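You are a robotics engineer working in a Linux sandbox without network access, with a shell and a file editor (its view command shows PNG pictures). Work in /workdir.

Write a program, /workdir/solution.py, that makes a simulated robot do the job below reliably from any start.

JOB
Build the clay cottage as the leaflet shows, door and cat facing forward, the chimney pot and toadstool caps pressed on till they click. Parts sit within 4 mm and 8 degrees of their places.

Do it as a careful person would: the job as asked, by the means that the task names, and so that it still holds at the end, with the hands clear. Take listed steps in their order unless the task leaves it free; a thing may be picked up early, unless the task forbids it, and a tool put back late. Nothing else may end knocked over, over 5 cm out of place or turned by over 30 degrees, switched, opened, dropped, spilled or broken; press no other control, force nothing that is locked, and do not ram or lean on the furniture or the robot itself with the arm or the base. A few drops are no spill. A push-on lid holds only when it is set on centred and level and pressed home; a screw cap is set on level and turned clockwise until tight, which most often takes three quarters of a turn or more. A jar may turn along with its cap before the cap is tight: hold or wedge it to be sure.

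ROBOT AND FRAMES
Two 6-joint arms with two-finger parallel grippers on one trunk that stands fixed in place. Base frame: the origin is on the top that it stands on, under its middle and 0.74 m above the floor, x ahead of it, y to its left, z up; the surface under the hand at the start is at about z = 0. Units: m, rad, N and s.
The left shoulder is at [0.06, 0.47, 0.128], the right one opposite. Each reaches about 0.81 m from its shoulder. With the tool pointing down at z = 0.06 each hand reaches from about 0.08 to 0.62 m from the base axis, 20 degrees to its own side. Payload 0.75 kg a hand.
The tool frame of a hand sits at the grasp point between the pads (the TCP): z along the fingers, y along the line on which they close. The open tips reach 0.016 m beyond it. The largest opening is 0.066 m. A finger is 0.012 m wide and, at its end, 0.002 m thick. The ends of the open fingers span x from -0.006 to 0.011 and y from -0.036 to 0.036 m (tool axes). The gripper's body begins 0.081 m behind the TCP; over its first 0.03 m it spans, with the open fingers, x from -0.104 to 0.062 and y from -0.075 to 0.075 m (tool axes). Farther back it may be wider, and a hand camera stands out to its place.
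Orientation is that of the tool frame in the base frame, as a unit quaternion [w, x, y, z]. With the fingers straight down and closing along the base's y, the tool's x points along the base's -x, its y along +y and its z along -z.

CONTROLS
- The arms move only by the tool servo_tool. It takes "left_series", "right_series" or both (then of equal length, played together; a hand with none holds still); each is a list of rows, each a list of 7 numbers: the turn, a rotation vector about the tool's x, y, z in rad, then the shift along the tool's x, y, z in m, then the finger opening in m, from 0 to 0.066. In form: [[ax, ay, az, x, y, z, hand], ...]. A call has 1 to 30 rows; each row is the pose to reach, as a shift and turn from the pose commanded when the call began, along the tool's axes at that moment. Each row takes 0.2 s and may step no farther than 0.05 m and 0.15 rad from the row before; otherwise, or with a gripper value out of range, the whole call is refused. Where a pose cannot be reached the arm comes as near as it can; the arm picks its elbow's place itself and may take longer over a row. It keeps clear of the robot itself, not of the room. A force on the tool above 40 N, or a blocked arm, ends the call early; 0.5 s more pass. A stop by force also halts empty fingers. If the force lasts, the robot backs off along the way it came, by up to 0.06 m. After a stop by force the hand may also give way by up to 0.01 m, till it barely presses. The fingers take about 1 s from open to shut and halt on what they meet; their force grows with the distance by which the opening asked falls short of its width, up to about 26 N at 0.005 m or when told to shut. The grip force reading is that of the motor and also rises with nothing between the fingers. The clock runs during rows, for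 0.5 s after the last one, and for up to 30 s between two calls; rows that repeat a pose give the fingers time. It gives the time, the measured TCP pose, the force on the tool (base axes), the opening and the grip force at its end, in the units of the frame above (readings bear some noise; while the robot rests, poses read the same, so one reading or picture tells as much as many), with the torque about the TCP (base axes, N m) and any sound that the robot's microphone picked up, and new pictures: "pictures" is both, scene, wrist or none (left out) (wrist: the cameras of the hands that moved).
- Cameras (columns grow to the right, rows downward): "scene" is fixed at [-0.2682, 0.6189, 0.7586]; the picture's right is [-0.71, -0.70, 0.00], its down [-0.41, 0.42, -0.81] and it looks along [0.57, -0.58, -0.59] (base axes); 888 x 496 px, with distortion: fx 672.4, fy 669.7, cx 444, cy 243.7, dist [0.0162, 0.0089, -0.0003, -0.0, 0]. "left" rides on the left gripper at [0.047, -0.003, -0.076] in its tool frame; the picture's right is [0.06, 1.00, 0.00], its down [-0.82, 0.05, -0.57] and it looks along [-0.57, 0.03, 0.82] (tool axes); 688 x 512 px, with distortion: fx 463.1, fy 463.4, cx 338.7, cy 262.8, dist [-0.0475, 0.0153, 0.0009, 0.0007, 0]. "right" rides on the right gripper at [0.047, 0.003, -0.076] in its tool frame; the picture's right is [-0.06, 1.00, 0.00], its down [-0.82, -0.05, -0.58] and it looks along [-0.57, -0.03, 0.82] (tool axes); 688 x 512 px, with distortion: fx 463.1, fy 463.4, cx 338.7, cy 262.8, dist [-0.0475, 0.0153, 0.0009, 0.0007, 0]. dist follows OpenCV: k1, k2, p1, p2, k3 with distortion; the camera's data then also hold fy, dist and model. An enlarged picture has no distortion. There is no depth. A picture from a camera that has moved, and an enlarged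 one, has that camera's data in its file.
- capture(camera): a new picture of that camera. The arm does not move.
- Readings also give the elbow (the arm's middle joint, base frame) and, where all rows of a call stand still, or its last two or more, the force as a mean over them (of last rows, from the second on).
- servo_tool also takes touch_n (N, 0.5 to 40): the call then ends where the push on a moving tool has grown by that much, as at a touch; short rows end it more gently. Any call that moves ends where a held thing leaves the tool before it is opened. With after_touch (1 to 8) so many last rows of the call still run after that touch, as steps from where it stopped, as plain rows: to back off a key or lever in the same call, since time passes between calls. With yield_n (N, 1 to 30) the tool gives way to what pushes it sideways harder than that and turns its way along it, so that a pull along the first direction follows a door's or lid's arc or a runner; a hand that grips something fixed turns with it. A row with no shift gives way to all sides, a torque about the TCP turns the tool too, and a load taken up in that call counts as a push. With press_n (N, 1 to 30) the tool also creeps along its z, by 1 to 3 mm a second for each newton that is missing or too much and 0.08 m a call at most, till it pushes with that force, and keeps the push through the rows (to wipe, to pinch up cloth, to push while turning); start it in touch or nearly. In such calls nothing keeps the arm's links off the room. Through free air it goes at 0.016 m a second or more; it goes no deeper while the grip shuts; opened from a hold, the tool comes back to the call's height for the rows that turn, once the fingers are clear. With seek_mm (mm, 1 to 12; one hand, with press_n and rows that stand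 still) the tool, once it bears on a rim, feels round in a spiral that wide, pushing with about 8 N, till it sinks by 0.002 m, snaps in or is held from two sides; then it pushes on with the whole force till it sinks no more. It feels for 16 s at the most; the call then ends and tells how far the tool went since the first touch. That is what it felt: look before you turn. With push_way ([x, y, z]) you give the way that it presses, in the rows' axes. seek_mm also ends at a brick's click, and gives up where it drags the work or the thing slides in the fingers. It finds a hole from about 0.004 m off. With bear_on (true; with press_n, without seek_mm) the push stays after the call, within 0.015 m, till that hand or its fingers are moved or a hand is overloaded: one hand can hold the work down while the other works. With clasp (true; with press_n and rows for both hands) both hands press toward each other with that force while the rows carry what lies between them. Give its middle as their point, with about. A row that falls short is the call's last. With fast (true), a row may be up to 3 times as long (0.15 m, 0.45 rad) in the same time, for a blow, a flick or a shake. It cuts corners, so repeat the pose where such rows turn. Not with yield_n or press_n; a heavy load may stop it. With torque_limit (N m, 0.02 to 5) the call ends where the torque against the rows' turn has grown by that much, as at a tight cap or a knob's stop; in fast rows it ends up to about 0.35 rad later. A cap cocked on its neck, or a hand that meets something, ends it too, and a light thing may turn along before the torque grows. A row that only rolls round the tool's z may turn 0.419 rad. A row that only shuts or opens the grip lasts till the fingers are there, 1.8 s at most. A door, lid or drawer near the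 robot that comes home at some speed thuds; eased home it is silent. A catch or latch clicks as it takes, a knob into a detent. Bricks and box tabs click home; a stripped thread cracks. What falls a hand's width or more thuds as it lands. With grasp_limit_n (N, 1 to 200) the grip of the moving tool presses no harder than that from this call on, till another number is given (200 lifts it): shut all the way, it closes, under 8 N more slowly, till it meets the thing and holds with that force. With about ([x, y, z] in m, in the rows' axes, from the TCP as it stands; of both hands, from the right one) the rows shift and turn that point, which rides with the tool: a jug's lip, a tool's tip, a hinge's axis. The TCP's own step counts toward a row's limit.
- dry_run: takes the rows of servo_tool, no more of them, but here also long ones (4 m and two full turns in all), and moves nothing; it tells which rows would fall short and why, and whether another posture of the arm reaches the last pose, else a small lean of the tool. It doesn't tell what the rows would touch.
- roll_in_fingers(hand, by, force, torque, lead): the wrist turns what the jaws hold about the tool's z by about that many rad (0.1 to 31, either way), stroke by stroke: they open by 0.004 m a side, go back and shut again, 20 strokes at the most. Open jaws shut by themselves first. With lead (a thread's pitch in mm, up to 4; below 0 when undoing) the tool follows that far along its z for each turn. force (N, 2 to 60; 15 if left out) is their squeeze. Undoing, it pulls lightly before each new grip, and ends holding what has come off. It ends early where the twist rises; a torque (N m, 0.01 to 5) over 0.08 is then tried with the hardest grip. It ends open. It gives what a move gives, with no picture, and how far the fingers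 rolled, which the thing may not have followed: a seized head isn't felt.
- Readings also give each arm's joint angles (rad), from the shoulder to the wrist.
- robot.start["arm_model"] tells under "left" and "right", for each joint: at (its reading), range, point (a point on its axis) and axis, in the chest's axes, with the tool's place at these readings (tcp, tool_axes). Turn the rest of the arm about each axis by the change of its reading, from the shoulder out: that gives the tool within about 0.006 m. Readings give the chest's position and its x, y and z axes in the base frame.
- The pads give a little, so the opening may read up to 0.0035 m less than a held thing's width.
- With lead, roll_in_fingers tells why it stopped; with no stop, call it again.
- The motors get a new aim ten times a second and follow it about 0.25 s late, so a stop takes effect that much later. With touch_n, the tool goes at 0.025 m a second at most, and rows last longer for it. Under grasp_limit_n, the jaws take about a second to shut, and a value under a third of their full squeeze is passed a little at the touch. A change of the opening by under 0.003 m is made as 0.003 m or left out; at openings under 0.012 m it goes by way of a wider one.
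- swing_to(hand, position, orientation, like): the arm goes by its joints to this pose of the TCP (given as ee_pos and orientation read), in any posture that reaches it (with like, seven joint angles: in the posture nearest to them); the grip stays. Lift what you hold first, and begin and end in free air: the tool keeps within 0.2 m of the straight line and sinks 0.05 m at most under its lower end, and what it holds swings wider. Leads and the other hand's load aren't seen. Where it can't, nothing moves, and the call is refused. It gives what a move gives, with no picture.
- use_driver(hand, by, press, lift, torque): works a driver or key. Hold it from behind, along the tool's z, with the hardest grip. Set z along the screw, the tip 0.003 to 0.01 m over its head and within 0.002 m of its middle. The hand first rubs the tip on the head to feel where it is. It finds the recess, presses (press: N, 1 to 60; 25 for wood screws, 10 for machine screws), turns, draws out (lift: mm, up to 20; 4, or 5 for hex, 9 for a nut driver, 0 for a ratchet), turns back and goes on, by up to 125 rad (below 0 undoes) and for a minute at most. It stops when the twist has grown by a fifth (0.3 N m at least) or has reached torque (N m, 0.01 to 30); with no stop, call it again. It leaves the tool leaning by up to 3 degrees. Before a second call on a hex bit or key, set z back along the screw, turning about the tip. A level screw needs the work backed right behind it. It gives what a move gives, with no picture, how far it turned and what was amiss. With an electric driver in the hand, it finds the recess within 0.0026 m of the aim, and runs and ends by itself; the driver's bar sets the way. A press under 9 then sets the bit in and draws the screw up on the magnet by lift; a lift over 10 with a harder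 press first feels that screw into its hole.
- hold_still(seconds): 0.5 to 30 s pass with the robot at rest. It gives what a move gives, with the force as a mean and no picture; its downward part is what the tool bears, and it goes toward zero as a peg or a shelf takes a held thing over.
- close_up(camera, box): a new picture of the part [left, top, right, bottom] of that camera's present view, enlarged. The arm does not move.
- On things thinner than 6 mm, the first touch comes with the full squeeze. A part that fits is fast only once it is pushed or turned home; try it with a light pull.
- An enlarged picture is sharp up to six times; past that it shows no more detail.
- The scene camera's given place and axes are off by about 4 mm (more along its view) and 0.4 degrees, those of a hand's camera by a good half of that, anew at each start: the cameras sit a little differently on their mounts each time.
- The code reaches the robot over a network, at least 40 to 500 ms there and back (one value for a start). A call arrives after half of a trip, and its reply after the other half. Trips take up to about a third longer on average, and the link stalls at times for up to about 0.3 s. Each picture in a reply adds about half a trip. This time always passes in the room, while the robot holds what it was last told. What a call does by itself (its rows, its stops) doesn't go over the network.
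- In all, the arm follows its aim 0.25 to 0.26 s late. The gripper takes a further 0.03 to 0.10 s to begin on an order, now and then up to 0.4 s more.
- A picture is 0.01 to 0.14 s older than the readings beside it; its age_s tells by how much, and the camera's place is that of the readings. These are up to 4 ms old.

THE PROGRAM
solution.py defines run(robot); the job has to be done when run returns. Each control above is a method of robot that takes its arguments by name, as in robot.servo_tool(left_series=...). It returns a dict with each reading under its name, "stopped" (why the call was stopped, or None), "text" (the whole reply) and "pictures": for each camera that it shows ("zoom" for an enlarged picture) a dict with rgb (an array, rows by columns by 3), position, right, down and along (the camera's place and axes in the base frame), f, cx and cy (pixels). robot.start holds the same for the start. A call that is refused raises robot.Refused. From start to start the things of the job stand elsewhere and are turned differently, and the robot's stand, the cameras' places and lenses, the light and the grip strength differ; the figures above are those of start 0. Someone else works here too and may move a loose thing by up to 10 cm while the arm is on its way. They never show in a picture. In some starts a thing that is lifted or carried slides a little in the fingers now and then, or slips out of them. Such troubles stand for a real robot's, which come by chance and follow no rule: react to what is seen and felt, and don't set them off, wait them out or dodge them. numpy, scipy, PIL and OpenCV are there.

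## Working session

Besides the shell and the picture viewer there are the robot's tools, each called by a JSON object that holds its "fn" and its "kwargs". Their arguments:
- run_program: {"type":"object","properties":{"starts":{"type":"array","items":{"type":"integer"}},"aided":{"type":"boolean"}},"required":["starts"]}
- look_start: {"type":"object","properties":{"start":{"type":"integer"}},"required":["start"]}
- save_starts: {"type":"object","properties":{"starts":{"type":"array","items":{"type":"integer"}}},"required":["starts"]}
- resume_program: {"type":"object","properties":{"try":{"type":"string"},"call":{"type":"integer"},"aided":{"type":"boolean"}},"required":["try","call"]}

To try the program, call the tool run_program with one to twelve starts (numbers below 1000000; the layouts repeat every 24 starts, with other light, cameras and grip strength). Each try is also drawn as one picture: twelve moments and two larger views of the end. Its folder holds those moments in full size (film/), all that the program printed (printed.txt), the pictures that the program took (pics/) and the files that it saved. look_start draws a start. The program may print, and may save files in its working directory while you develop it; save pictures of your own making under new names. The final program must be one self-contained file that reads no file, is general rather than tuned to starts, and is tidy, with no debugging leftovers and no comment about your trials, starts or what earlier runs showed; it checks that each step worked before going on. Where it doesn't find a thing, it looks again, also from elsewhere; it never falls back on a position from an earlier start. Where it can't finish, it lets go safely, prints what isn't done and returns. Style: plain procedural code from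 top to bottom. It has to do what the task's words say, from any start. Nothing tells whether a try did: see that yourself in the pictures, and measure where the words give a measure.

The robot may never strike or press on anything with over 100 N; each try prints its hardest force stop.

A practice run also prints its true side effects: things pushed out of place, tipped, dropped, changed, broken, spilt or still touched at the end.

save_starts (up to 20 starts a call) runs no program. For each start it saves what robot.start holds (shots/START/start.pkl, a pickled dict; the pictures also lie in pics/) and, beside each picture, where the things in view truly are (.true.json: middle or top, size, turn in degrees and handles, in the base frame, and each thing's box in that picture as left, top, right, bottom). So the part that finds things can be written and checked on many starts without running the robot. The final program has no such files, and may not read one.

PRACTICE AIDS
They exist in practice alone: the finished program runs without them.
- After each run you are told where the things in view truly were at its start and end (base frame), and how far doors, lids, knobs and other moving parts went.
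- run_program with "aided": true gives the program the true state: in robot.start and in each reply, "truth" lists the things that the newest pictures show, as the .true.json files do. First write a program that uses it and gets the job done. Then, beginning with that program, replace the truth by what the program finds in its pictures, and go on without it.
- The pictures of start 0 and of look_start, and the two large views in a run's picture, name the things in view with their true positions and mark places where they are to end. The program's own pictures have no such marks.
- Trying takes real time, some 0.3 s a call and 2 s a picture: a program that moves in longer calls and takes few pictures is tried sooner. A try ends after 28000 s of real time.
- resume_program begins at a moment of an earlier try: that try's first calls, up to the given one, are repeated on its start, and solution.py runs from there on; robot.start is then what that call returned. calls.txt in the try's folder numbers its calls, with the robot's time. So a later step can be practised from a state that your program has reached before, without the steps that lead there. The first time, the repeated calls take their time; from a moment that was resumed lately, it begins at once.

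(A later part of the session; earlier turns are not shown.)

```bash
cd /workdir; cat src/1_geometry* src/2_shapes*
```

```text
"""Builds the clay cottage of the leaflet with two arms and their hand cameras.

The cameras survey the table, which also calibrates the arms. Each part is then looked at, picked up,
lined up over its place by sight, lowered in and checked. Poses are 4 x 4 matrices in metres; the
dimensions of the parts are written in millimetres.
"""
from contextlib import suppress
from itertools import product
from types import SimpleNamespace as Record

import cv2
import numpy as np
from numpy.linalg import inv, norm
from scipy.spatial import ConvexHull
from scipy.spatial.transform import Rotation

MM = 0.001
DEG = np.pi / 180
UP = np.array([0.0, 0.0, 1.0])


class Trouble(Exception):
    """A step did not work out."""


# ---------------------------------------------------------------- poses

def frame(rotation=np.eye(3), position=(0, 0, 0)):
    pose = np.eye(4)
    pose[:3, :3], pose[:3, 3] = rotation, position
    return pose


def shift(x=0.0, y=0.0, z=0.0):
    return frame(position=(x, y, z))


def turn(axis, angle):
    i, j = {"x": (1, 2), "y": (2, 0), "z": (0, 1)}[axis]
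    pose = np.eye(4)
    pose[i, i] = pose[j, j] = np.cos(angle)
    pose[i, j], pose[j, i] = -np.sin(angle), np.sin(angle)
    return pose


def twist(step):
    """The pose made of a shift and a rotation vector."""
    return frame(Rotation.from_rotvec(step[3:]).as_matrix(), step[:3])


def untwist(pose):
    return np.r_[pose[:3, 3], Rotation.from_matrix(pose[:3, :3]).as_rotvec()]


def adjoint(pose):
    """Carries a small twist from the frame of the pose to the frame that it is given in."""
    matrix = np.zeros((6, 6))
    matrix[:3, :3] = matrix[3:, 3:] = pose[:3, :3]
    matrix[:3, 3:] = np.cross(pose[:3, 3], pose[:3, :3].T).T
    return matrix


def carried(cov, pose):
    return adjoint(pose) @ cov @ adjoint(pose).T


def spread(*sigmas):
    """The covariance of a twist from three deviations in mm and three in degrees."""
    return np.diag(np.r_[np.multiply(sigmas[:3], MM), np.multiply(sigmas[3:], DEG)] ** 2 + 1e-14)


def apply(pose, points):
    return points @ pose[:3, :3].T + pose[:3, 3]


def unit(vectors):
    return vectors / (norm(vectors, axis=-1, keepdims=True) + 1e-12)


def moved(pose, step):
    return frame(pose[:3, :3], pose[:3, 3] + step)


def between(start, end, part):
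    return start @ twist(untwist(inv(start) @ end) * part)


# ---------------------------------------------------------------- arm kinematics

SHOULDER = {"left": np.array([0.06, 0.47, 0.128]), "right": np.array([0.06, -0.47, 0.128])}
JOINT_SIGNS = {"left": np.array([-1, 1, 1, -1, 1, -1]), "right": np.ones(6)}
UPPER_ARM, FOREARM, WRIST_TO_TCP = np.array([0.05955, 0, 0.3]), 0.3, 0.1997
JOINT_LOW = np.array([-3.0, -1.75, 0.30, -2.9, 0.20, -3.0])
JOINT_HIGH = np.array([3.0, 1.20, 3.05, 2.9, 2.15, 3.0])


def links(side, q):
    """The frames at the six joints and, last, of the tool."""
    waist = frame(position=SHOULDER[side]) @ turn("z", q[0])
    shoulder = waist @ turn("y", q[1])
    elbow = shoulder @ shift(*UPPER_ARM) @ turn("y", q[2])
    forearm = elbow @ shift(z=FOREARM) @ turn("z", q[3])
    wrist = forearm @ turn("y", q[4])
    hand = wrist @ turn("z", q[5])
    return waist, shoulder, elbow, forearm, wrist, hand, hand @ shift(z=WRIST_TO_TCP)


def forward(side, q):
    return links(side, q)[-1]


def jacobian(side, q):
    """The tool's shift and turn in base axes for a change of each joint."""
    *joints, tool = links(side, q)
    axes = np.array([joint[:3, k] for joint, k in zip(joints, (2, 1, 1, 2, 1, 2))])
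    levers = tool[:3, 3] - np.array([joint[:3, 3] for joint in joints])
    return np.c_[np.cross(axes, levers), axes].T


def inverse(side, tool):
    """The joint angles for a pose of the tool, with the elbow up; the arm is stretched if it is too far."""
    x, y, z = tool[:3, 3] - tool[:3, 2] * WRIST_TO_TCP - SHOULDER[side]
    upper, kink = norm(UPPER_ARM), np.arctan2(UPPER_ARM[0], UPPER_ARM[2])
    bend = np.arccos(np.clip((x * x + y * y + z * z - upper ** 2 - FOREARM ** 2) / (2 * upper * FOREARM), -1, 1))
    lean = np.arctan2(np.hypot(x, y), z) - np.arctan2(FOREARM * np.sin(bend), upper + FOREARM * np.cos(bend))
    waist = np.arctan2(y, x)
    rest = (turn("z", waist) @ turn("y", lean + bend)).T @ tool
    return np.array([waist, lean - kink, bend + kink, np.arctan2(rest[1, 2], rest[0, 2]),
                     np.arccos(np.clip(rest[2, 2], -1, 1)), np.arctan2(rest[2, 1], -rest[2, 0])])


def joint_room(q):
    return min(np.min(q - JOINT_LOW), np.min(JOINT_HIGH - q))


def pointing(position, heading=0.0, tilt=0.0):
    """A tool that points down, with its camera behind it as seen along the heading, tilted ahead."""
    return frame(position=position) @ turn("z", heading) @ turn("y", np.pi - tilt)


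# ---------------------------------------------------------------- shapes

def ring(x, y, z, radius, radius_y=None, corners=32):
    angles = np.arange(corners) * 2 * np.pi / corners
    return np.c_[x + radius * np.cos(angles), y + (radius_y or radius) * np.sin(angles), np.full(corners, z)]


def rect(x, y, z, length, width):
    return np.array([[x + a * length / 2, y + b * width / 2, z] for a, b in ((-1, -1), (1, -1), (1, 1), (-1, 1))])


def block(x, y, low, high, length, width, bevel=0.0):
    ends = [rect(x, y, z, length - 2 * bevel, width - 2 * bevel) for z in (low, high)]
    return np.vstack(ends + [rect(x, y, z, length - cut, width - 2 * bevel + cut)
                             for z in (low + bevel, high - bevel) for cut in (0, 2 * bevel) if bevel])


def lathe(x, y, profile, corners=32):
    return np.vstack([ring(x, y, z, radius, corners=corners) for radius, z in profile])


def rod(x, y, low, high, radius, bevel=0.8):
    return lathe(x, y, [(radius - bevel, low), (radius, low + bevel), (radius, high - bevel), (radius - bevel, high)])


def egg(x, y, z, a, b, c):
    return np.vstack([ring(x, y, z + c * np.sin(t), a * np.cos(t), b * np.cos(t), 16) for t in np.linspace(-1.4, 1.4, 9)])


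def on_face(points, y):
    """Stands a flat outline up in the plane at y."""
    return np.c_[points[:, 0], np.full(len(points), y), points[:, 1]]


def solid(corners, colour, creases=False):
    """The convex hull of corners given in mm. Its sharp edges show only if it has creases."""
    points = np.asarray(corners, float) * MM
    hull = ConvexHull(points)
    planes = hull.equations
    face, corner = np.divmod(np.arange(3 * len(planes)), 3)
    neighbour = hull.neighbors.ravel()
    bend = np.sum(planes[face, :3] * planes[neighbour, :3], 1)
    edge = (face < neighbour) & (bend < 0.99999)
    centre = (points.min(0) + points.max(0)) / 2
    return Record(points=points, colour=colour, flat=False, centre=centre, radius=norm(points - centre, axis=1).max(),
                  planes=planes[np.unique(planes.round(5), axis=0, return_index=True)[1]],
                  ends=np.c_[hull.simplices[face, (corner + 1) % 3], hull.simplices[face, (corner + 2) % 3]][edge],
                  sides=np.stack([planes[face[edge]], planes[neighbour[edge]]]), sharp=(bend[edge] < 0.6) & creases)


def mark(corners, colour, normal=UP):
    """A patch or the mouth of a hole: it shows in pictures but hides nothing."""
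    patch = solid(np.vstack([corners + np.multiply(normal, lift) for lift in (0.02, 0.04)]), colour)
    patch.flat = True
    return patch


def skin(solids, pitch):
    """Points spread over the surface of the solids, about a pitch apart."""
    points = []
    for body in solids:
        if not body.flat:
            for a, b, c in body.points[ConvexHull(body.points).simplices]:
                steps = int(max(norm(a - b), norm(b - c), norm(c - a)) / pitch) + 1
                i, j = np.triu_indices(steps + 1)
                points.append(a + np.outer(i / steps, b - a) + np.outer((j - i) / steps, c - a))
    points = np.vstack(points)
    points = points[np.argsort(-norm(points - points.mean(0), axis=1))]
    return points[np.unique(np.floor(points / pitch), axis=0, return_index=True)[1]]


def fingers(opening):
    """The two fingertips and, behind them, the fingers' roots, in the tool's frame."""
    def section(side, z, back, front, inner, outer, flare=0):
        return [[x, side * (opening / MM / 2 + y), z] for x, y in ((back, inner), (back, outer), (front, inner + flare), (front, outer))]
    tips = [solid(section(s, 16, -1.2, 8.8, -0.2, 1.5) + section(s, -20, -14.2, 16, 3.4, 17.1), "finger") for s in (-1, 1)]
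    roots = [solid(section(s, -20, -14.2, 16, 3.4, 17.1) + section(s, -45, -24, 21, 4, 29), "finger") for s in (-1, 1)]
    bosses = [solid(section(s, -46, -24, 27, 3.5, 42) + section(s, -57, -30, 35, 3.5, 42) + section(s, -64, -30, 35, 3.5, 42), "finger")
              for s in (-1, 1)]
    return tips + roots + bosses


GRIPPER_BODY = [solid(block(2, 0, -81, -64, 66, 150), "finger"), solid(block(-21, 0, -125, -81, 166, 150), "finger"),
                solid(block(47, 0, -90, -70, 30, 44), "finger"), solid(rod(0, 0, -235, -125, 55), "finger")]
PINCH = np.array([3.8, 0, 16]) * MM  # the middle between the very tips of the fingers
PAD_OVERHANG = 1.5 * MM  # how much longer than this the fingers look from the side


# ---------------------------------------------------------------- the kit

def socket(holds, x, y, z, depth, heading=0, mouth=None, tight=0):
    """The place of a part's foot in its holder's frame, how deep it slides in, and how far it must then be pressed."""
    return Record(holds=holds, seat=shift(x * MM, y * MM, z * MM) @ turn("z", heading * DEG), depth=depth * MM, mouth=mouth, tight=tight * MM)


def hole(holds, x, y, heading, size, wall):
    """A socket in a board: round if it has one size, else oblong."""
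    rim = ring(0, 0, 16, size[0] / 2) if len(size) == 1 else rect(0, 0, 16, *size)
    return socket(holds, x, y, 5, 11, heading, mark(apply(shift(x, y) @ turn("z", heading * DEG), rim), "hole in " + wall))


def kind(solids, colour, symmetry=1, sockets=(), pitch=3):
    """A type of thing. Its symmetry is the number of headings in which it looks the same; 0 if it is round."""
    points = np.vstack([body.points for body in solids])
    return Record(solids=solids, colour=colour, symmetry=symmetry, sockets=list(sockets), skin=skin(solids, pitch * MM),
                  points=points, centre=(points.min(0) + points.max(0)) / 2, radius=norm(np.ptp(points, axis=0)) / 2)


def variants(sort, round_count=24):
    """The turns about its own axis that leave a part as it was."""
    count = sort.symmetry or round_count
    return [turn("z", 2 * np.pi * k / count) for k in range(count)]


def make_kinds():
    panel = solid(block(0, 0, 0, 68, 52, 6, 0.5), "cream")
    windows = [mark(on_face(ring(0, 42.4, 0, 14), 3 * side), "brown", (0, side, 0)) for side in (-1, 1)]
    arch = np.vstack([ring(0, 43, 0, 13), rect(0, 16, 0, 26, 2)])
    door = solid(np.vstack([on_face(arch, -3), on_face(arch, -4.5)]), "blue")
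    fence = [solid(block(0, 0, 0, 12.7, 44, 6, 0.5), "white"), solid(block(0, 0, 22.4, 29.2, 40, 3), "white")]
    fence += [solid(block(x, 0, 12, 38, 7.7, 5.3, 0.6), "white") for x in (-18, -6, 6, 18)]
    roof = [solid(np.vstack([block(0, 0, 6.5, 11.6, 104, 104), rect(0, 0, 42.3, 104, 0.5)]), "red"),
            solid(block(0, 0, 38, 55.6, 100, 12, 0.7), "brown"), solid(block(36, 30, 15, 40.4, 20, 20, 0.7), "slate"),
            solid(rod(36, 30, 40, 49.6, 4), "slate"), solid(block(0, 0, 0, 7, 58, 58), "red")]
    cat = [solid(block(0, 0, 0, 13, 22, 18, 0.6), "slate"), solid(egg(0, -2, 41, 9.2, 7.9, 7.9), "orange"),
           solid(egg(0, 0, 24, 10, 8.6, 13), "orange"), solid(lathe(9, 6, [(2, 18), (2, 32)], 10), "orange"),
           solid(egg(0, -6.5, 24, 5.5, 3.2, 7), "white")]
    cat += [solid(lathe(x, -2, [(3.2, 46), (0.2, 54)], 10), "orange") for x in (-5.6, 5.6)]
    lawn_holes = [hole("light", -25, 15, 0, [38.8], "green")]
    lawn_holes += [hole("log", -25 + x, 15 + y, 0, [14.8], "green") for x, y in product((-36, 36), repeat=2)]
    lawn_holes += [hole(holds, x, y, heading, [52.8, 6.8], "green") for holds, x, y, heading in
                   (("door", -25, -21, 0), ("wall", -25, 51, 0), ("wall", -61, 15, 90), ("wall", 11, 15, 90))]
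    lawn_holes += [hole("stem", x, y, 0, [14.8], "green") for x, y in ((72, 4), (60, 50))]
    lawn_holes += [hole("cat", 68, -50, 0, [22.8, 18.8], "green")]
    lawn_holes += [hole("fence", x, -62, 0, [44.8, 6.8], "green") for x in (-66, 16)]
    rack_holes = [hole(holds, 0, 34.3 * (k - 2.5), 0, [46.5 if holds == "fence" else 54.5, 8.5], "wood")
                  for k, holds in enumerate(("door", "wall", "wall", "wall", "fence", "fence"))]
    stand_holes = [hole("log" if y > -44 else None, x, y, 0, [16.5], "wood") for y in (44, 0, -44) for x in (-24, 24)]
    leaning = turn("y", 0.516)
    return {
        "lawn": kind([solid(block(0, 0, 0, 16, 196, 152), "green", True)], "green", 1, lawn_holes + [socket("roof", -25, 15, 66.5, 6.5)], 5),
        "rack": kind([solid(block(0, 0, 0, 16, 80, 201), "wood", True)], "wood", 1, rack_holes, 5),
        "stand": kind([solid(block(0, 0, 0, 16, 88, 128), "wood", True)], "wood", 1, stand_holes, 5),
        "leaflet": kind([solid(apply(leaning, block(2, 0, 0, 302, 4, 425)), "white")], "white", pitch=12),
        "light": kind([solid(rod(0, 0, 0, 19, 19), "white"),
                       solid(lathe(0, 0, [(3, 19), (4.7, 26), (0.4, 36)], 12), "yellow")], "white", 0),
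        "log": kind([solid(rod(0, 0, 0, 68, 7), "brown")], "brown", 0),
        "wall": kind([panel] + windows, "cream", 2),
        "door": kind([panel, door], "cream"),
        "roof": kind(roof, "red", 1, [socket("pot", 36, 30, 40.4, 4.4, tight=4.6)]),
        "pot": kind([solid(rod(0, 0, 0, 26, 9), "orange"), solid(rod(0, 0, 20, 26, 10, 1), "orange")], "orange", 0),
        "stem": kind([solid(rod(0, 0, 0, 38, 7), "white"), solid(rod(0, 0, 37, 46, 3.9), "white")], "white", 0,
                     [socket("cap", 0, 0, 38, 4, tight=4)]),
        "cap": kind([solid(lathe(0, 0, [(16, 0), (16, 6), (14.6, 9), (12.7, 12), (9.2, 14.6), (5.2, 16.4), (2, 17.2)]), "red")], "red", 0),
        "cat": kind(cat, "orange"),
        "fence": kind(fence, "white", 2),
    }


KINDS = make_kinds()
```

```bash
cd /workdir; cat src/3_vision* src/4_arms*
```

```text
# ---------------------------------------------------------------- fitting shapes to a picture

# For each colour, against that of the table: the middle and the spread of log(red / green) and of
# log(blue / green), and the range of log(brightness).
COLOURS = {
    "green": (-0.68, -0.55, 0.25, 0.25, -1.9, 0.6), "red": (1.05, 0.25, 0.42, 0.2, -2.0, 0.3),
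    "orange": (0.68, -0.8, 0.2, 0.32, -1.5, 0.2), "brown": (0.3, -0.15, 0.14, 0.16, -1.9, -0.55),
    "wood": (0.22, -0.24, 0.08, 0.13, -0.9, 0.25), "cream": (0.0, -0.06, 0.05, 0.06, -0.7, 0.6),
    "white": (-0.01, 0.15, 0.06, 0.055, -0.45, 1.0), "slate": (-0.15, 0.17, 0.09, 0.1, -1.2, 0.05),
    "blue": (-0.65, 0.9, 0.35, 0.35, -2.0, 0.0), "yellow": (0.08, -0.35, 0.08, 0.18, -0.2, 0.6),
    "finger": (0.0, 0.17, 0.3, 0.3, -4.0, -0.75), "table": (0.0, 0.0, 0.05, 0.05, -0.5, 0.25),
}


def tone(view, rgb):
    """Redness, blueness and brightness against the table's, and how near the colour is to being overexposed."""
    level = np.log((rgb + 6) / (view.table + 6))
    glare = np.clip((rgb.max(-1) - 232) / 18, 0, 1)
    return np.stack([level[..., 0] - level[..., 1], level[..., 2] - level[..., 1], level[..., 1], glare], -1)


def likeness(tones, colour, shade=0.0):
    red, blue, red_spread, blue_spread, dark, bright = COLOURS[colour]
    off = ((tones[..., 0] - red) / red_spread) ** 2 + ((tones[..., 1] - blue) / blue_spread) ** 2
    off = off / (1 + 3 * tones[..., 3] + 2 * shade) + ((np.clip(tones[..., 2], dark - shade, bright) - tones[..., 2]) / 0.15) ** 2
    return 1 / (1 + (off / 3) ** 2)


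def table_colour(rgb, guess):
    """The colour near the guess that fills much of the picture, or the guess if there is none."""
    pixels, colour = cv2.blur(rgb, (5, 5))[::6, ::6].reshape(-1, 3), guess
    for width in (0.12, 0.08, 0.05):
        off = abs(tone(Record(table=colour), pixels))
        alike = (off[:, 0] < width) & (off[:, 1] < width) & (off[:, 2] < 0.5)
        if alike.mean() < 0.08:
            return guess
        colour = np.median(pixels[alike], 0)
    return colour


def project(view, points):
    return points[..., :2] / np.maximum(points[..., 2:], 1e-3) * view.focal + view.centre


def sample(image, pixels, border=cv2.BORDER_REPLICATE):
    places = pixels.reshape(-1, pixels.shape[-2], 2).astype(np.float32)
    return cv2.remap(image, places, None, cv2.INTER_LINEAR, borderMode=border).reshape(pixels.shape[:-1] + image.shape[2:])


def hidden(eye, points, body, grow=0.0):
    """Which of the points a solid hides from the eye."""
    rays = points - eye
    nearest = np.clip(rays @ (body.centre - eye) / np.sum(rays * rays, 1), 0, 1)
    near = np.flatnonzero(norm(eye + nearest[:, None] * rays - body.centre, axis=1) < body.radius + 2 * abs(grow))
    result = np.zeros(len(points), bool)
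    if len(near):
        rate = rays[near] @ body.planes[:, :3].T
        rate[abs(rate) < 1e-12] = 1e-12
        crossing = -(body.planes[:, :3] @ eye + body.planes[:, 3] - grow) / rate
        result[near] = np.where(rate < 0, crossing, 0).max(1) < np.where(rate > 0, crossing, 1).min(1).clip(None, 1)
    return result


def outline(view, seen, solids, others=(), spacing=4.0, whole=False):
    """Points on the edges of a shape that show in the picture, with their outward normals there.

    Seen is the shape's pose in the camera's frame; others are such poses, with solids, of what may hide it.
    """
    eye, rows = inv(seen)[:3, 3], [np.zeros((0, 7))]
    for k, body in enumerate(solids):
        facing = body.sides[..., :3] @ eye + body.sides[..., 3] > 0
        corners, rim = apply(seen, body.points), facing[0] != facing[1]
        shown = (rim | (facing[0] & body.sharp)) & (corners[body.ends, 2] > 0.01).all(1)
        if not shown.any():
            continue
        pixels, (a, b) = project(view, corners), body.ends[shown].T
        lengths = np.minimum(norm(pixels[b] - pixels[a], axis=1), 4000)
        pitch = spacing / 2.5 if body.colour.startswith("hole in ") else spacing
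        marks = np.arange(pitch / 2, lengths.sum(), pitch)
        edge = np.searchsorted(np.cumsum(lengths), marks).clip(0, len(lengths) - 1)
        part, a, b = 1 - (np.cumsum(lengths)[edge] - marks) / lengths[edge], a[edge], b[edge]
        part = part * corners[a, 2] / (part * corners[a, 2] + (1 - part) * corners[b, 2])
        normals = unit(pixels[b] - pixels[a])[:, ::-1] * [1, -1]
        normals *= np.sign(np.sum(normals * (pixels[a] - project(view, apply(seen, body.centre))), 1) + 1e-9)[:, None]
        rows.append(np.c_[body.points[a] + part[:, None] * (body.points[b] - body.points[a]), normals,
                          np.full(len(a), k), rim[shown][edge]])
    rows = np.vstack(rows)
    total = len(rows)
    if total and not whole:
        rows = rows[sample(view.free, project(view, apply(seen, rows[:, :3])), cv2.BORDER_CONSTANT) > 0.99]
    points, normals, owner = rows[:, :3], rows[:, 3:5], rows[:, 5].astype(int)
    colours = np.array([body.colour for body in solids])[owner]
    shown, inner = np.ones(len(rows), bool), rows[:, 6] == 0
    outward = np.c_[normals, np.zeros(len(rows))] @ seen[:3, :3] * apply(seen, points)[:, 2:] / view.focal
    beyond = eye + 3 * (points + 2.5 * outward - eye)
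    for k, body in enumerate(solids):
        if not body.flat and len(solids) > 1:
            shown &= (owner == k) | ~hidden(eye, points, body, -1e-5)
            if (colours == body.colour).any():
                inner |= (owner != k) & (colours == body.colour) & hidden(eye, beyond, body)
    for pose, bodies in others:
        nearer = apply(inv(pose) @ seen, points + unit(eye - points) * 0.003)
        for body in bodies:
            if not body.flat:
                shown &= ~hidden(inv(pose)[:3, 3], nearer, body, 0.001)
    return Record(points=points[shown], normals=normals[shown], outward=outward[shown], colours=colours[shown],
                  inner=inner[shown], share=shown.sum() / max(total, 1))


def profiles(view, seen, line, reach):
    """How well each spot across each point of an outline suits as that edge, and the light there."""
    pixels = project(view, apply(seen, line.points))
    across = pixels[:, None] + np.arange(-reach - 3, reach + 4)[:, None] * line.normals[:, None]
    along = line.normals[:, None, ::-1] * [1, -1]
    rgb = np.maximum(sum(sample(view.rgb, across + side * along) for side in (-1.3, 0, 1.3)) / 3, 0)
    tones = tone(view, rgb)
    inside, outside = (tones[:, :-6] + tones[:, 1:-5]) / 2, (tones[:, 6:] + tones[:, 5:-1]) / 2
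    step = tones[:, 4:-2] - tones[:, 2:-4]
    contrast, fit = np.sqrt(step ** 2 @ [1.5, 1.5, 1, 0]), np.zeros(step.shape[:2])
    for colour in set(line.colours):
        k = line.colours == colour
        if colour.startswith("hole in "):
            darker = np.clip(step[k, :, 2] * 10, 0, 1) * np.clip((outside[k, :, 2] - inside[k, :, 2]) * 6, 0, 1)
            fit[k] = likeness(outside[k], colour.split()[-1]) * darker
        else:
            apart = np.where(line.inner[k, None], 0.6, 1 - 0.7 * likeness(outside[k], colour))
            fit[k] = (0.1 + 0.9 * likeness(inside[k], colour, view.shade)) * apart
    suits = contrast / (contrast + 0.15) * fit * (sample(view.free, across[:, 3:-3], cv2.BORDER_CONSTANT) > 0.99)
    return pixels, suits, (rgb / 255) ** 2.2


def edges(view, seen, line, reach):
    """The picture's best edge near each point of an outline, to a fraction of a pixel, and how well it suits."""
    pixels, suits, light = profiles(view, seen, line, reach)
    rows = np.arange(len(pixels))[:, None]
    best = (suits * np.exp(-0.5 * (np.arange(-reach, reach + 1) / reach) ** 2)).argmax(1)[:, None]
    window = light[rows, best + np.arange(7)]
    window = window / (window.mean(1, keepdims=True) + 0.005)
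    slope = np.sum(np.diff(window, axis=1) * (window[:, 4:6].mean(1) - window[:, 1:3].mean(1))[:, None], 2)
    slope = np.maximum(slope - 0.25 * slope[:, 1:5].max(1, keepdims=True), 0) * [0.3, 1, 1, 1, 1, 0.3] + 1e-9
    offset = best[:, 0] - reach + slope @ np.arange(-2.5, 3) / slope.sum(1)
    return pixels + line.normals * offset[:, None], suits[rows, best][:, 0]


def slopes(view, seen, line):
    """How far each point of an outline moves outward in the picture for a twist of the shape."""
    points = apply(seen, line.points)
    depth = -np.sum(line.normals * points[:, :2], 1) / points[:, 2]
    gradient = (np.c_[line.normals, depth] * view.focal / points[:, 2:]) @ seen[:3, :3]
    return np.c_[gradient, np.cross(line.points, gradient)]


def rough_fit(view, seen, line, cov):
    """The pose within the covariance that lays the outline on the most edges, by a narrowing random search."""
    random, root = np.random.default_rng(0), np.linalg.cholesky(cov)
    effect = slopes(view, seen, line) @ root
    reach = int(np.clip(3 * np.percentile(norm(effect, axis=1), 80), 4, 45))
    suits = profiles(view, seen, line, reach)[1].astype(np.float32)
    trials = np.vstack([np.zeros(6), random.normal(size=(1500, 6))])
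    for blur in np.geomspace(max(reach / 7, 1), 1, 4):
        soft = cv2.GaussianBlur(cv2.dilate(suits, np.ones((1, 2 * int(blur / 2) + 1))), (0, 1), blur)
        soft = np.pad(soft - soft.mean(1, keepdims=True), ((0, 0), (1, 1)))
        columns = np.clip(np.rint(trials @ effect.T) + reach + 1, 0, 2 * reach + 2).astype(int)
        worth = soft[np.arange(len(effect)), columns].mean(1) - 0.002 * np.sum(trials * trials, 1)
        best = trials[np.argsort(-worth)[:40]]
        scatter = inv(np.linalg.cholesky(4 * np.eye(6) + effect.T @ effect / len(effect) / (blur / 2) ** 2))
        trials = np.vstack([best, np.repeat(best, 20, 0) + random.normal(size=(800, 6)) @ scatter])
    return seen @ twist(root @ best[0])


def track(view, guess, solids, cov, others=(), spacing=4.0):
    """Fits a shape to the picture from a guess of its pose in the camera's frame; None if too little shows."""
    line = outline(view, guess, solids, others, spacing * 1.5)
    if len(line.points) < 8:
        return None
    seen, prior = rough_fit(view, guess, line, cov), inv(cov)
    for reach in (5, 3, 2):
        line = outline(view, seen, solids, others, spacing)
        if len(line.points) < 12:
            return None
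        found, suits = edges(view, seen, line, reach)
        for _ in range(4):
            misses = np.sum((found - project(view, apply(seen, line.points))) * line.normals, 1)
            effect, weights = slopes(view, seen, line), 0.3 * spacing * suits / (1 + (misses / (0.3 * reach)) ** 2)
            info, away = effect.T @ (effect * weights[:, None]), untwist(inv(guess) @ seen)
            pull = effect.T @ (weights * misses)
            step = np.linalg.solve(info + prior, pull - prior @ away)
            seen = seen @ twist(step)
    return Record(seen=seen, info=info, pull=pull - info @ step, cov=inv(info + prior), share=line.share, count=len(misses),
                  score=float(np.mean(suits * (abs(misses) < 1.2))), stray=float(np.sqrt(away @ prior @ away)))


# ---------------------------------------------------------------- the arms

WIDE_OPEN = 0.066
STIFFNESS = np.array([265, 265, 223, 100, 100, 100])  # N m / rad


def rotation_of(quaternion):
    return Rotation.from_quat(np.roll(quaternion, -1)).as_matrix()


def camera_of(picture):
    axes = np.array([picture["right"], picture["down"], picture["along"]]).T
    return frame(Rotation.from_matrix(axes).as_matrix(), picture["position"])


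def new_arm(side, start):
    """An arm holds things like a board does, so it too has a holder and a pose in that holder's frame."""
    tool = frame(rotation_of(start[side + "_orientation"]), start[side + "_ee_pos"])
    picture = start["pictures"][side]
    rgb = picture["rgb"].astype(np.float32)
    grey = np.median(rgb[:150, :, 1]) * np.array([0.95, 1, 0.86])
    mount = inv(tool) @ camera_of(picture)
    return Record(name="hand", side=side, holder=None, local=tool, q=None, offsets=np.zeros(6), mount=mount, aim=None,
                  trim=np.zeros(6), opening=WIDE_OPEN, asked=WIDE_OPEN, table=table_colour(rgb, grey), load=None, parked=True)


def note(bench, reply):
    """Takes in the readings of a reply. The tool's position refines the coarser joint angles."""
    bench.clicks += any(word in str(reply.get("heard")) for word in ("snap", "click"))
    for side, arm in bench.arms.items():
        q = np.delete(reply[side + "_joint angles"], 2) * JOINT_SIGNS[side]
        lever = jacobian(side, q)[:3]
        miss = np.array(reply[side + "_ee_pos"]) - forward(side, q)[:3, 3]
        arm.q = q + lever.T @ np.linalg.solve(lever @ lever.T + 0.03 * np.eye(3), miss)
        arm.local, arm.opening = forward(side, arm.q + arm.offsets), reply[side + "_grip_width"]


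def lag(arm, q, way):
    """How far the joints come to rest beyond their aims: they sag with the reach, and trail by their friction."""
    reach = norm(apply(forward(arm.side, q), -0.1 * UP)[:2] - SHOULDER[arm.side][:2])
    return (np.array([0, 50 * reach - 4, 7.3, 0, 0, 0]) - way * np.array([0.7, 24 * reach + 2, 5, 1.5, 1.5, 2.5])) * 1e-3


def arrive(bench, arm, aim, reply):
    """Takes in the reply to a move. After an early stop the motors' aim is known only roughly."""
    note(bench, reply)
    arm.aim = aim
    if reply["stopped"]:
        arm.aim = forward(arm.side, arm.q - lag(arm, arm.q, 0))
        raise Trouble("the " + arm.side + " hand was stopped: " + reply["stopped"])
    return reply


def swing(bench, arm, tool):
    """Goes by the joints to a pose in free air."""
    q = inverse(arm.side, tool) - arm.offsets
    q -= lag(arm, q, np.clip((q - arm.q) / 0.03, -1, 1))
    aim = forward(arm.side, q)
    arm.trim = 0.7 * arm.trim
    arrive(bench, arm, aim, bench.robot.swing_to(hand=arm.side, position=aim[:3, 3].tolist(),
                                                 orientation=np.roll(Rotation.from_matrix(aim[:3, :3]).as_quat(), 1).tolist(),
                                                 like=np.insert(q * JOINT_SIGNS[arm.side], 2, 0).tolist()))


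def play(bench, arm, aims, **options):
    """Sends the motors through these aims, one in each row."""
    rows = [np.r_[np.roll(untwist(inv(arm.aim) @ aim), 3), arm.asked].tolist() for aim in aims]
    return arrive(bench, arm, aims[-1], bench.robot.servo_tool(**{arm.side + "_series": rows}, **options))


def glide(bench, arm, goal, stride=0.02, free=True, **options):
    """Moves straight to a pose, leading each joint by its friction. In free air it learns that lead."""
    step = untwist(inv(arm.local) @ goal)
    rows = int(min(max(norm(step[:3]) / stride, norm(step[3:]) / 0.08), 26)) + 1
    path = np.array([inverse(arm.side, between(arm.local, goal, k / rows)) - arm.offsets for k in range(rows + 1)])
    ways = np.clip(np.diff(path, axis=0) * rows / 4e-4, -1, 1)
    aims = [forward(arm.side, q - lag(arm, q, way) + arm.trim) for q, way in zip(path[1:], ways)]
    reply = play(bench, arm, aims + aims[-1:] * 2, **options)
    if free:
        arm.trim = 0.97 * arm.trim + 0.35 * np.clip(path[-1] - arm.q, -0.008, 0.008)
    return reply


def seek(bench, arm):
    """Has the hand feel round for the hole on whose rim its load is about to bear, and then stop pushing."""
    note(bench, bench.robot.servo_tool(**{arm.side + "_series": [[0, 0, 0, 0, 0, 0, arm.asked]] * 3},
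                                       press_n=4, seek_mm=4, push_way=(-arm.aim[2, :3]).tolist()))
    swing(bench, arm, arm.local)


def set_fingers(bench, arm, opening, **options):
    arm.asked = float(np.clip(opening, 0, WIDE_OPEN))
    return play(bench, arm, [arm.aim], **options)


def view_of(arm, picture):
    """A picture without distortion, with its camera's pose and the part that the fingers leave free."""
    rgb = picture["rgb"]
    if "dist" in picture:
        lens, plain = [np.array([[picture["f"], 0, picture["cx"]], [0, picture[key], picture["cy"]], [0, 0, 1]]) for key in ("fy", "f")]
        maps = cv2.initUndistortRectifyMap(lens, np.array(picture["dist"], float), None, plain, rgb.shape[1::-1], cv2.CV_32FC1)
        rgb = cv2.remap(rgb, *maps, cv2.INTER_CUBIC, borderMode=cv2.BORDER_REPLICATE)
    rgb = rgb.astype(np.float32)
    view = Record(arm=arm, q=arm.q, pose=arm.local @ arm.mount, rgb=rgb, table=table_colour(rgb, arm.table), maps={}, shade=0.0,
                  focal=picture["f"], centre=np.array([picture["cx"], picture["cy"]]), free=np.ones(rgb.shape[:2], np.float32))
    view.free = uncovered(view, [(inv(arm.mount), fingers(arm.opening))], 3)
    return view


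def uncovered(view, shapes, margin):
    """The free part of a picture without these shapes, given by their poses in the camera's frame."""
    free = view.free.copy()
    for seen, solids in shapes:
        for body in solids:
            points = apply(seen, body.points)
            if points[:, 2].min() > 0.003:
                hull = cv2.convexHull(project(view, points).clip(-3e4, 3e4).astype(np.int32))
                cv2.fillConvexPoly(free, hull, 0)
                cv2.polylines(free, [hull], True, 0, 2 * margin + 1)
    return free


def snap(bench, arm):
    return view_of(arm, play(bench, arm, [arm.aim], pictures="wrist")["pictures"][arm.side])


def enlarge(bench, view, point, times):
    """A closer picture of a point of the present view."""
    size = np.array(view.rgb.shape[1::-1])
    corner = np.clip(project(view, apply(inv(view.pose), point)) - size / times / 2, 0, size - size / times)
    reply = bench.robot.close_up(camera=view.arm.side, box=np.r_[corner, corner + size / times].astype(int).tolist())
    return Record(**{**vars(view_of(view.arm, reply["pictures"]["zoom"])), "table": view.table})
```

```bash
cd /workdir; cat src/5_world*
```

```text
# ---------------------------------------------------------------- the things on the table

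WORK_AREA = np.array([[-0.12, -0.62], [0.66, 0.42]])
CAMERA_SCATTER = spread(0.5, 0.5, 0.5, 0.15, 0.15, 0.15)  # of a calibrated camera from one pose to the next
SEATED = spread(1, 1, 1, 1.5, 1.5, 1.5)  # of a part about a roomy seat
SNUG = spread(0.4, 0.4, 0.3, 0.6, 0.6, 0.6)  # of a part about its seat in the cottage
STEADY = (0.35, 0.15, 0.35, 0.3, 0.4, 0.3)  # the deviations of a part that has not moved in the fingers
GOOD_FIT = 0.27
STORES = ("rack", "stand")


def pose_of(thing):
    return thing.local if thing.holder is None else pose_of(thing.holder) @ thing.local


def middle_of(thing):
    return apply(pose_of(thing), thing.kind.centre)


def the(bench, name):
    return next(thing for thing in bench.things if thing.name == name)


def base_of(thing):
    """The thing on the table that carries this one."""
    return thing if thing.holder is None else base_of(thing.holder)


def family(bench, thing):
    """A thing and all that it holds."""
    return [thing] + [member for part in bench.things if part.holder is thing for member in family(bench, part)]


def new_thing(bench, name, local, holder=None, seat=None):
    thing = Record(name=name, kind=KINDS[name], holder=holder, local=local, seat=seat, floor=0.0,
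                   lost=False, known_way_round=False, clicked=False, misfits=[])
    bench.things.append(thing)
    return thing


def is_held(bench, part):
    return any(arm.load is part for arm in bench.arms.values())


def lose(thing):
    """Notes that a thing is not where it was, and has to be looked for."""
    thing.holder, thing.local, thing.seat, thing.lost = None, pose_of(thing), None, True


def empty_sockets(bench, thing):
    filled = [id(part.seat) for part in bench.things if part.holder is thing]
    return [place for place in thing.kind.sockets if id(place) not in filled]


def shape_of(bench, thing):
    """Its solids and the mouths of its empty holes."""
    return thing.kind.solids + [place.mouth for place in empty_sockets(bench, thing) if place.mouth]


def placed(body, pose):
    return Record(**{**vars(body), "points": apply(pose, body.points), "centre": apply(pose, body.centre),
                     "planes": body.planes @ inv(pose), "sides": body.sides @ inv(pose)})


def assembly(bench, thing):
    """The shape of a thing with all that it holds."""
    return shape_of(bench, thing) + [placed(body, part.local) for part in bench.things if part.holder is thing for body in assembly(bench, part)]


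def stocked(name):
    """The solids of a thing as it comes: the rack and the stand are full."""
    solids = list(KINDS[name].solids)
    for place in KINDS[name].sockets:
        parts = KINDS[place.holds].solids if place.holds and name in STORES else []
        solids += [placed(body, place.seat) for body in parts] or ([place.mouth] if place.mouth else [])
    return solids


def in_front(bench, view, *ignored):
    """Poses in the camera's frame and solids of all that might hide a thing."""
    hands = [(inv(view.pose) @ arm.local, fingers(arm.opening) + GRIPPER_BODY) for arm in bench.arms.values()
             if arm is not view.arm and not arm.parked]
    return hands + [(inv(view.pose) @ pose_of(thing), thing.kind.solids) for thing in bench.things
                    if not thing.lost and not any(thing is other for other in ignored)]


def colour_map(view, colour):
    if "tones" not in view.maps:
        view.maps["tones"] = tone(view, cv2.GaussianBlur(view.rgb, (0, 0), 1.0).clip(0))
    if colour not in view.maps:
        view.maps[colour] = likeness(view.maps["tones"], colour).astype(np.float32)
    return view.maps[colour]


def patches(view, free, name):
    """Places on the table under the patches that have the colour and about the size of such a thing."""
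    sort = KINDS[name]
    mask = cv2.morphologyEx(((colour_map(view, sort.colour) > 0.5) * free).astype(np.uint8), cv2.MORPH_OPEN, np.ones((3, 3)))
    _, _, stats, centres = cv2.connectedComponentsWithStats(cv2.morphologyEx(mask, cv2.MORPH_CLOSE, np.ones((5, 5))))
    sizes, places = np.sort(np.ptp(sort.points, axis=0)), []
    for area, centre in zip(stats[1:, cv2.CC_STAT_AREA], centres[1:]):
        ray = view.pose[:3, :3] @ np.r_[(centre - view.centre) / view.focal, 1]
        depth = (sort.centre[2] - view.pose[2, 3]) / min(ray[2], -1e-3)
        place, area = view.pose[:3, 3] + ray * depth, area * (depth / view.focal) ** 2
        least = 0.04 * sizes[1] * sizes[2] if sort.radius > 0.06 else 0.3 * sizes[0] * sizes[1]
        if least < area < 2 * sizes[1] * sizes[2] and np.all((place[:2] > WORK_AREA[0]) & (place[:2] < WORK_AREA[1])):
            places.append((area, place[:2]))
    return [place for _, place in sorted(places, key=lambda item: -item[0])[:6]]


def slide(view, free, solids, pose, reach, pitch):
    """Slides a shape over the table to where its colours lie inside its outline and not outside."""
    seen, steps = inv(view.pose) @ pose, np.arange(-reach, reach + pitch / 2, pitch)
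    scale = view.focal / max(apply(seen, solids[0].centre)[2], 0.05)
    line = outline(view, seen, solids, spacing=max(5.0, solids[0].radius * scale / 12), whole=True)
    grid = np.array([(x, y, 0) for x in steps for y in steps])
    offsets, worth = (grid @ view.pose[:3, :3]).astype(np.float32), np.zeros(len(grid))
    for colour in set(line.colours) & set(COLOURS) - {"cream"}:
        k = (line.colours == colour) & ~line.inner
        if k.any():
            image = np.dstack([colour_map(view, colour), free])
            inside, outside = [sample(image, project(view, offsets[:, None] + apply(seen, points).astype(np.float32)), cv2.BORDER_CONSTANT)
                               for points in (line.points[k] + side * max(2.0, 0.8 * pitch * scale) * line.outward[k] for side in (-1, 1))]
            worth += np.sum((inside[..., 0] - outside[..., 0] - 0.15) * inside[..., 1] * outside[..., 1], 1)
    return worth.max() / max(len(line.points), 1), moved(pose, grid[worth.argmax()])


def resting_poses(name, fallen):
    """The ways in which a thing may rest on the table, with its middle over the origin."""
    sort = KINDS[name]
    leans = [turn("y", np.pi / 2)] if name == "pot" and not fallen else [np.eye(4)]
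    if fallen:
        leans += [turn("y", np.pi / 2)] if sort.symmetry == 0 else [turn("x", np.pi / 2), turn("x", -np.pi / 2)]
    poses = []
    for lean in leans:
        middle = apply(lean, sort.centre)
        rest = moved(lean, -np.r_[middle[:2], apply(lean, sort.points)[:, 2].min()])
        headings = 1 if sort.symmetry == 0 and lean[2, 2] ** 2 > 0.5 else 36 if sort.radius > 0.06 else 18
        poses += [turn("z", 2 * np.pi * k / headings) @ rest for k in range(headings)]
    return poses


def doubt(view, pose, sliding, turning, camera=CAMERA_SCATTER):
    """The covariance of a pose as seen, for a thing that may be so many mm and degrees off on the table."""
    upright = frame(pose[:3, :3].T) @ shift()
    return carried(spread(sliding, sliding, 0.6, 0.3, 0.3, turning), upright) + carried(camera, inv(pose) @ view.pose)


def search(bench, view, name, solids, fallen=False, camera=CAMERA_SCATTER):
    """All that looks like such a thing in a picture, apart from the things already known."""
    sort, others = KINDS[name], in_front(bench, view)
    free, found = uncovered(view, others, 3), []
    for place in patches(view, free, name):
        reach = sort.radius * (1 if sort.radius > 0.06 else 0.4)
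        rough = [slide(view, free, solids, moved(rest, np.r_[place, 0]), reach, reach / (12 if sort.radius > 0.06 else 4))
                 for rest in resting_poses(name, fallen)]
        tried, fits = [], []
        for worth, pose in sorted(rough, key=lambda item: -item[0]):
            if worth > 0.04 and len(tried) < 4 and all(np.trace(pose[:3, :3].T @ other[:3, :3]) < 2.7 for other in tried):
                tried.append(pose)
                pose = max((slide(view, free, solids, pose @ turn("z", k * 3.3 * DEG), reach / 6, reach / 30) for k in (-1, 0, 1)),
                           key=lambda item: item[0])[1] if sort.radius > 0.06 else pose
                fits.append(track(view, inv(view.pose) @ pose, solids, doubt(view, pose, 2.5, 3 if sort.radius > 0.06 else 8, camera), others))
        fits = [fit for fit in fits if fit and fit.score > GOOD_FIT and fit.share > 0.15]
        found += sorted(fits, key=lambda fit: -fit.score * fit.count ** 0.5)[:1]
    return found


def on_table(pose, sort, floor=0.0):
    """The nearest pose in which the thing rests squarely on the table, or on a top at this height."""
    axis = np.argmax(abs(pose[2, :3]))
    up = pose[:3, axis] * np.sign(pose[2, axis])
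    rotation = Rotation.from_rotvec(np.cross(up, UP)).as_matrix() @ pose[:3, :3]
    if sort.symmetry == 0 and axis < 2:
        rotation = (turn("z", np.arctan2(pose[1, 2], pose[0, 2])) @ turn("y", np.pi / 2))[:3, :3]
    middle = apply(pose, sort.centre) - rotation @ sort.centre
    return frame(rotation, np.r_[middle[:2], floor - (sort.points @ rotation[2]).min()])


def calibrate(bench, sightings):
    """Fits the arms' joint offsets, the cameras' mounts and the things' places to the sightings."""
    things = list({id(seen.thing): seen.thing for seen in sightings}.values())
    column = {id(owner): 12 * k for k, owner in enumerate(bench.arms.values())}
    column.update({id(thing): 24 + 3 * k for k, thing in enumerate(things)})
    for tolerance in (30, 10, 4, 3, 3):
        normal, pull = np.eye(24 + 3 * len(things)), np.zeros(24 + 3 * len(things))
        for arm in bench.arms.values():
            k = column[id(arm)]
            normal[k:k + 6, k:k + 6], pull[k:k + 6] = np.eye(6) / 0.03 ** 2, -arm.offsets / 0.03 ** 2
            normal[k + 6:k + 12, k + 6:k + 12] = inv(arm.mount_cov)
            pull[k + 6:k + 12] = -inv(arm.mount_cov) @ untwist(inv(arm.first_mount) @ arm.mount)
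        for seen in sightings:
            arm, pose = seen.view.arm, seen.thing.local
            tool = forward(arm.side, seen.view.q + arm.offsets)
            expected = inv(tool @ arm.mount) @ pose
            effect = np.c_[-adjoint(inv(pose) @ shift(*tool[:3, 3])) @ jacobian(arm.side, seen.view.q + arm.offsets),
                           -adjoint(inv(expected)), adjoint(frame(pose[:3, :3].T))[:, [0, 1, 5]]]
            keep = inv(np.eye(6) + seen.fit.info @ carried(CAMERA_SCATTER, inv(expected)))
            miss = untwist(inv(seen.fit.seen) @ expected)
            info, force = keep @ seen.fit.info, keep @ (seen.fit.pull - seen.fit.info @ miss)
            seen.misfit = np.sqrt(max(miss @ info @ miss, 0))
            weight = 1 / (1 + (seen.misfit / tolerance) ** 2)
            columns = np.r_[column[id(arm)] + np.arange(12), column[id(seen.thing)] + np.arange(3)]
            normal[np.ix_(columns, columns)] += weight * effect.T @ info @ effect
            pull[columns] += weight * effect.T @ force
        step = np.linalg.solve(normal, pull)
        for arm in bench.arms.values():
            k = column[id(arm)]
            arm.offsets, arm.mount = arm.offsets + step[k:k + 6], arm.mount @ twist(step[k + 6:k + 12])
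            arm.local, arm.cov = forward(arm.side, arm.q + arm.offsets), inv(normal)[k:k + 12, k:k + 12]
        for thing in things:
            x, y, heading = step[column[id(thing)]:][:3]
            thing.local = frame(turn("z", heading)[:3, :3] @ thing.local[:3, :3], thing.local[:3, 3] + [x, y, 0])


def calibrate_mount(arm, view):
    """The fingertips show where the camera really sits on the hand."""
    seen, whole = inv(arm.mount), Record(**{**vars(view), "free": np.ones_like(view.free)})
    whole.free[330:] = 0
    fit = track(whole, seen, fingers(arm.opening)[:2], carried(spread(2.5, 2.5, 3, 0.2, 0.2, 0.2), arm.mount))
    arm.mount_cov = spread(2.5, 2.5, 3, 0.2, 0.2, 0.2)
    if fit and fit.score > GOOD_FIT:
        arm.mount, arm.mount_cov = inv(fit.seen), carried(fit.cov + spread(0.3, 0.2, 0.3, 0, 0, 0), fit.seen)
    arm.first_mount, arm.cov = arm.mount, np.diag(np.r_[np.full(6, 0.025 ** 2), np.diag(arm.mount_cov)])


def camera_doubt(view):
    """Brings a picture's pose up to date with the calibration, and tells how uncertain it still is."""
    arm = view.arm
    tool = forward(arm.side, view.q + arm.offsets)
    view.pose = tool @ arm.mount
    effect = np.c_[adjoint(inv(view.pose) @ shift(*tool[:3, 3])) @ jacobian(arm.side, view.q + arm.offsets), np.eye(6)]
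    return effect @ arm.cov @ effect.T + CAMERA_SCATTER


def take_stock(bench, views, name, count, sightings):
    """Finds so many things of a kind in the pictures, and adds all sightings of them."""
    fits = []
    for view in sorted(views, key=lambda view: -colour_map(view, KINDS[name].colour).sum()):
        fits += [(view, fit) for fit in search(bench, view, name, stocked(name), camera=camera_doubt(view))]
        if count == 1 and any(fit.score > 0.42 and fit.share > 0.5 for _, fit in fits):
            break
    for view, fit in sorted(fits, key=lambda item: -item[1].score * item[1].share ** 0.5):
        pose = on_table(view.pose @ fit.seen, KINDS[name])
        known = [thing for thing in bench.things if thing.name == name]
        if len(known) < count and all(norm(thing.local[:2, 3] - pose[:2, 3]) > 0.03 for thing in known):
            thing = new_thing(bench, name, pose)
            sightings.append(Record(view=view, thing=thing, fit=fit))
            for other in sorted(views, key=lambda other: (other.arm is not view.arm, norm(other.pose[:3, 3] - view.pose[:3, 3])))[1:]:
                calibrate(bench, sightings)
                cov = camera_doubt(other)
                again = track(other, inv(other.pose) @ thing.local, stocked(name), doubt(other, thing.local, 2, 1, cov), in_front(bench, other, thing))
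                if again and again.score > GOOD_FIT and again.share > 0.15:
                    sightings.append(Record(view=other, thing=thing, fit=again))
            for place in thing.kind.sockets if name in STORES else ():
                if place.holds:
                    new_thing(bench, place.holds, place.seat, thing, place)
    for view in views:
        view.maps.pop(KINDS[name].colour, None)


def locate(bench, view, thing, sliding=2.0, turning=1.5):
    """Fits a thing that stands on the table to a picture, if need be with all that it holds; None if too little shows."""
    pose, members = on_table(thing.local, thing.kind, thing.floor), family(bench, thing)
    guess, cov = inv(view.pose) @ pose, doubt(view, pose, sliding, turning)
    fit = track(view, guess, shape_of(bench, thing), cov, in_front(bench, view, thing))
    fits = [fit] if fit and fit.count > 60 else []
    if len(members) > 1 and not (fits and fit.score > 0.45):
        fit = track(view, guess, assembly(bench, thing), cov, in_front(bench, view, *members))
    fits += [fit] if fit and fit.count > 30 else []
    return max(fits, key=lambda fit: fit.score, default=None)


def good(fit):
    return fit is not None and fit.score > GOOD_FIT


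def offset(part, local):
    """How far a part at this pose in its holder is from its place: the distance of its middle, and the angle."""
    place = moved(part.seat.seat, part.seat.tight * (not part.clicked) * UP)
    wrong = min((untwist(shift(*-part.kind.centre) @ inv(place @ spin) @ local @ shift(*part.kind.centre))
                 for spin in variants(part.kind, 360)), key=lambda step: norm(step[3:]))
    return norm(wrong[:3]), norm(wrong[3:])


def out_of_place(part, local):
    distance, angle = offset(part, local)
    return distance > (0.0022 if part.name == "roof" else 0.0035) or angle > (4 if part.name == "roof" else 7) * DEG


def fit_part(bench, view, part, local, cov):
    shaded = Record(**{**vars(view), "shade": 0.4})
    return track(shaded, inv(view.pose) @ pose_of(part.holder) @ local, part.kind.solids, cov, in_front(bench, view, part), 3.0)


def observe_part(bench, view, part):
    """Looks for a part in its holder and returns the best fit. In a snug seat it can only be in place or well out of it."""
    snug = part.name != "roof" and part.holder.name not in STORES
    fit = fit_part(bench, view, part, part.local, SNUG) if snug else None
    if not good(fit):
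        roomy = spread(2.5, 2.5, 0.6, 0.7, 0.7, 3) if part.name == "roof" else SEATED * (4 if snug else 1)
        fit = fit_part(bench, view, part, part.local, roomy)
        if good(fit):
            local = inv(pose_of(part.holder)) @ view.pose @ fit.seen
            part.local = local if not snug or out_of_place(part, local) else part.local
    return fit


def about_pinch(local, *sigmas):
    """The covariance of a held part's pose from its deviations in the tool's axes, turning about the fingertips."""
    return carried(spread(*sigmas), inv(local) @ shift(*PINCH))


def own_look(bench, view):
    """A hand's picture of its own load: the picture, the tool's pose in it and all that may hide the load."""
    arm = view.arm
    hiding = in_front(bench, view, *family(bench, arm.load)) + [(inv(arm.mount), fingers(arm.opening))]
    return Record(**{**vars(view), "free": np.ones_like(view.free), "shade": 0.7}), inv(arm.mount), hiding


def fit_load(part, looks, local, sigmas):
    """Fits a held part to one picture after the other; returns the sum of the scores and its pose in the tool's frame."""
    cov, worth = about_pinch(local, *sigmas), 0.0
    for view, tool, hiding in looks:
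        fit = track(view, tool @ local, part.kind.solids, cov, hiding, 3.0)
        if fit and fit.score > 0.12:
            local, worth = inv(tool) @ fit.seen, worth + fit.score
            cov = fit.cov + about_pinch(local, *STEADY)
    return worth, local


def observe_load(bench, view):
    """Refines from the hand's own picture how a part lies in the fingers; tells whether it lies about as it did."""
    part, looks = view.arm.load, [own_look(bench, view)]
    worth, local = fit_load(part, looks, part.taken, STEADY)
    if worth < 0.15 or fit_load(part, looks, part.taken, (3, 0.15, 3, 0.3, 8, 0.3))[0] > worth + 0.1:
        return False
    part.local = local
    return True


def measure_load(bench, own, side):
    """Measures in a hand's own picture and one from the side how a part lies in the fingers; tells whether it could."""
    part, tool, hand = own.arm.load, inv(side.pose) @ own.arm.local, fingers(own.arm.opening)
    tips = track(side, tool, hand[:2], spread(3, 3, 3, 0.3, 0.3, 0.3), [(tool, hand[2:])], 3.0)
    if not good(tips):
        return False
    looks = [(Record(**{**vars(side), "shade": 0.4}), tips.seen @ shift(z=-PAD_OVERHANG), [(tips.seen, hand + GRIPPER_BODY)]), own_look(bench, own)]
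    guesses = [shift(*PINCH) @ turn("y", angle * DEG) @ shift(*-PINCH) @ part.taken for angle in (0, -12, 12, -25, 25, -40, 40, -60, 60)]
    worth, local = fit_load(part, looks, part.taken, STEADY)
    fits = [fit_load(part, looks[::way], guess, (3, 0.1, 3, 0.2, 5, 0.2)) for guess in guesses for way in (1, -1)]
    fits = [fit_load(part, looks, guess, STEADY) for _, guess in sorted(fits, key=lambda fit: -fit[0])[:4]]
    best = max(fits, key=lambda fit: fit[0])
    if best[0] > max(1.2 * worth, 0.55):
        part.local = part.taken = best[1]
    return max(best[0], worth) > 0.55
```

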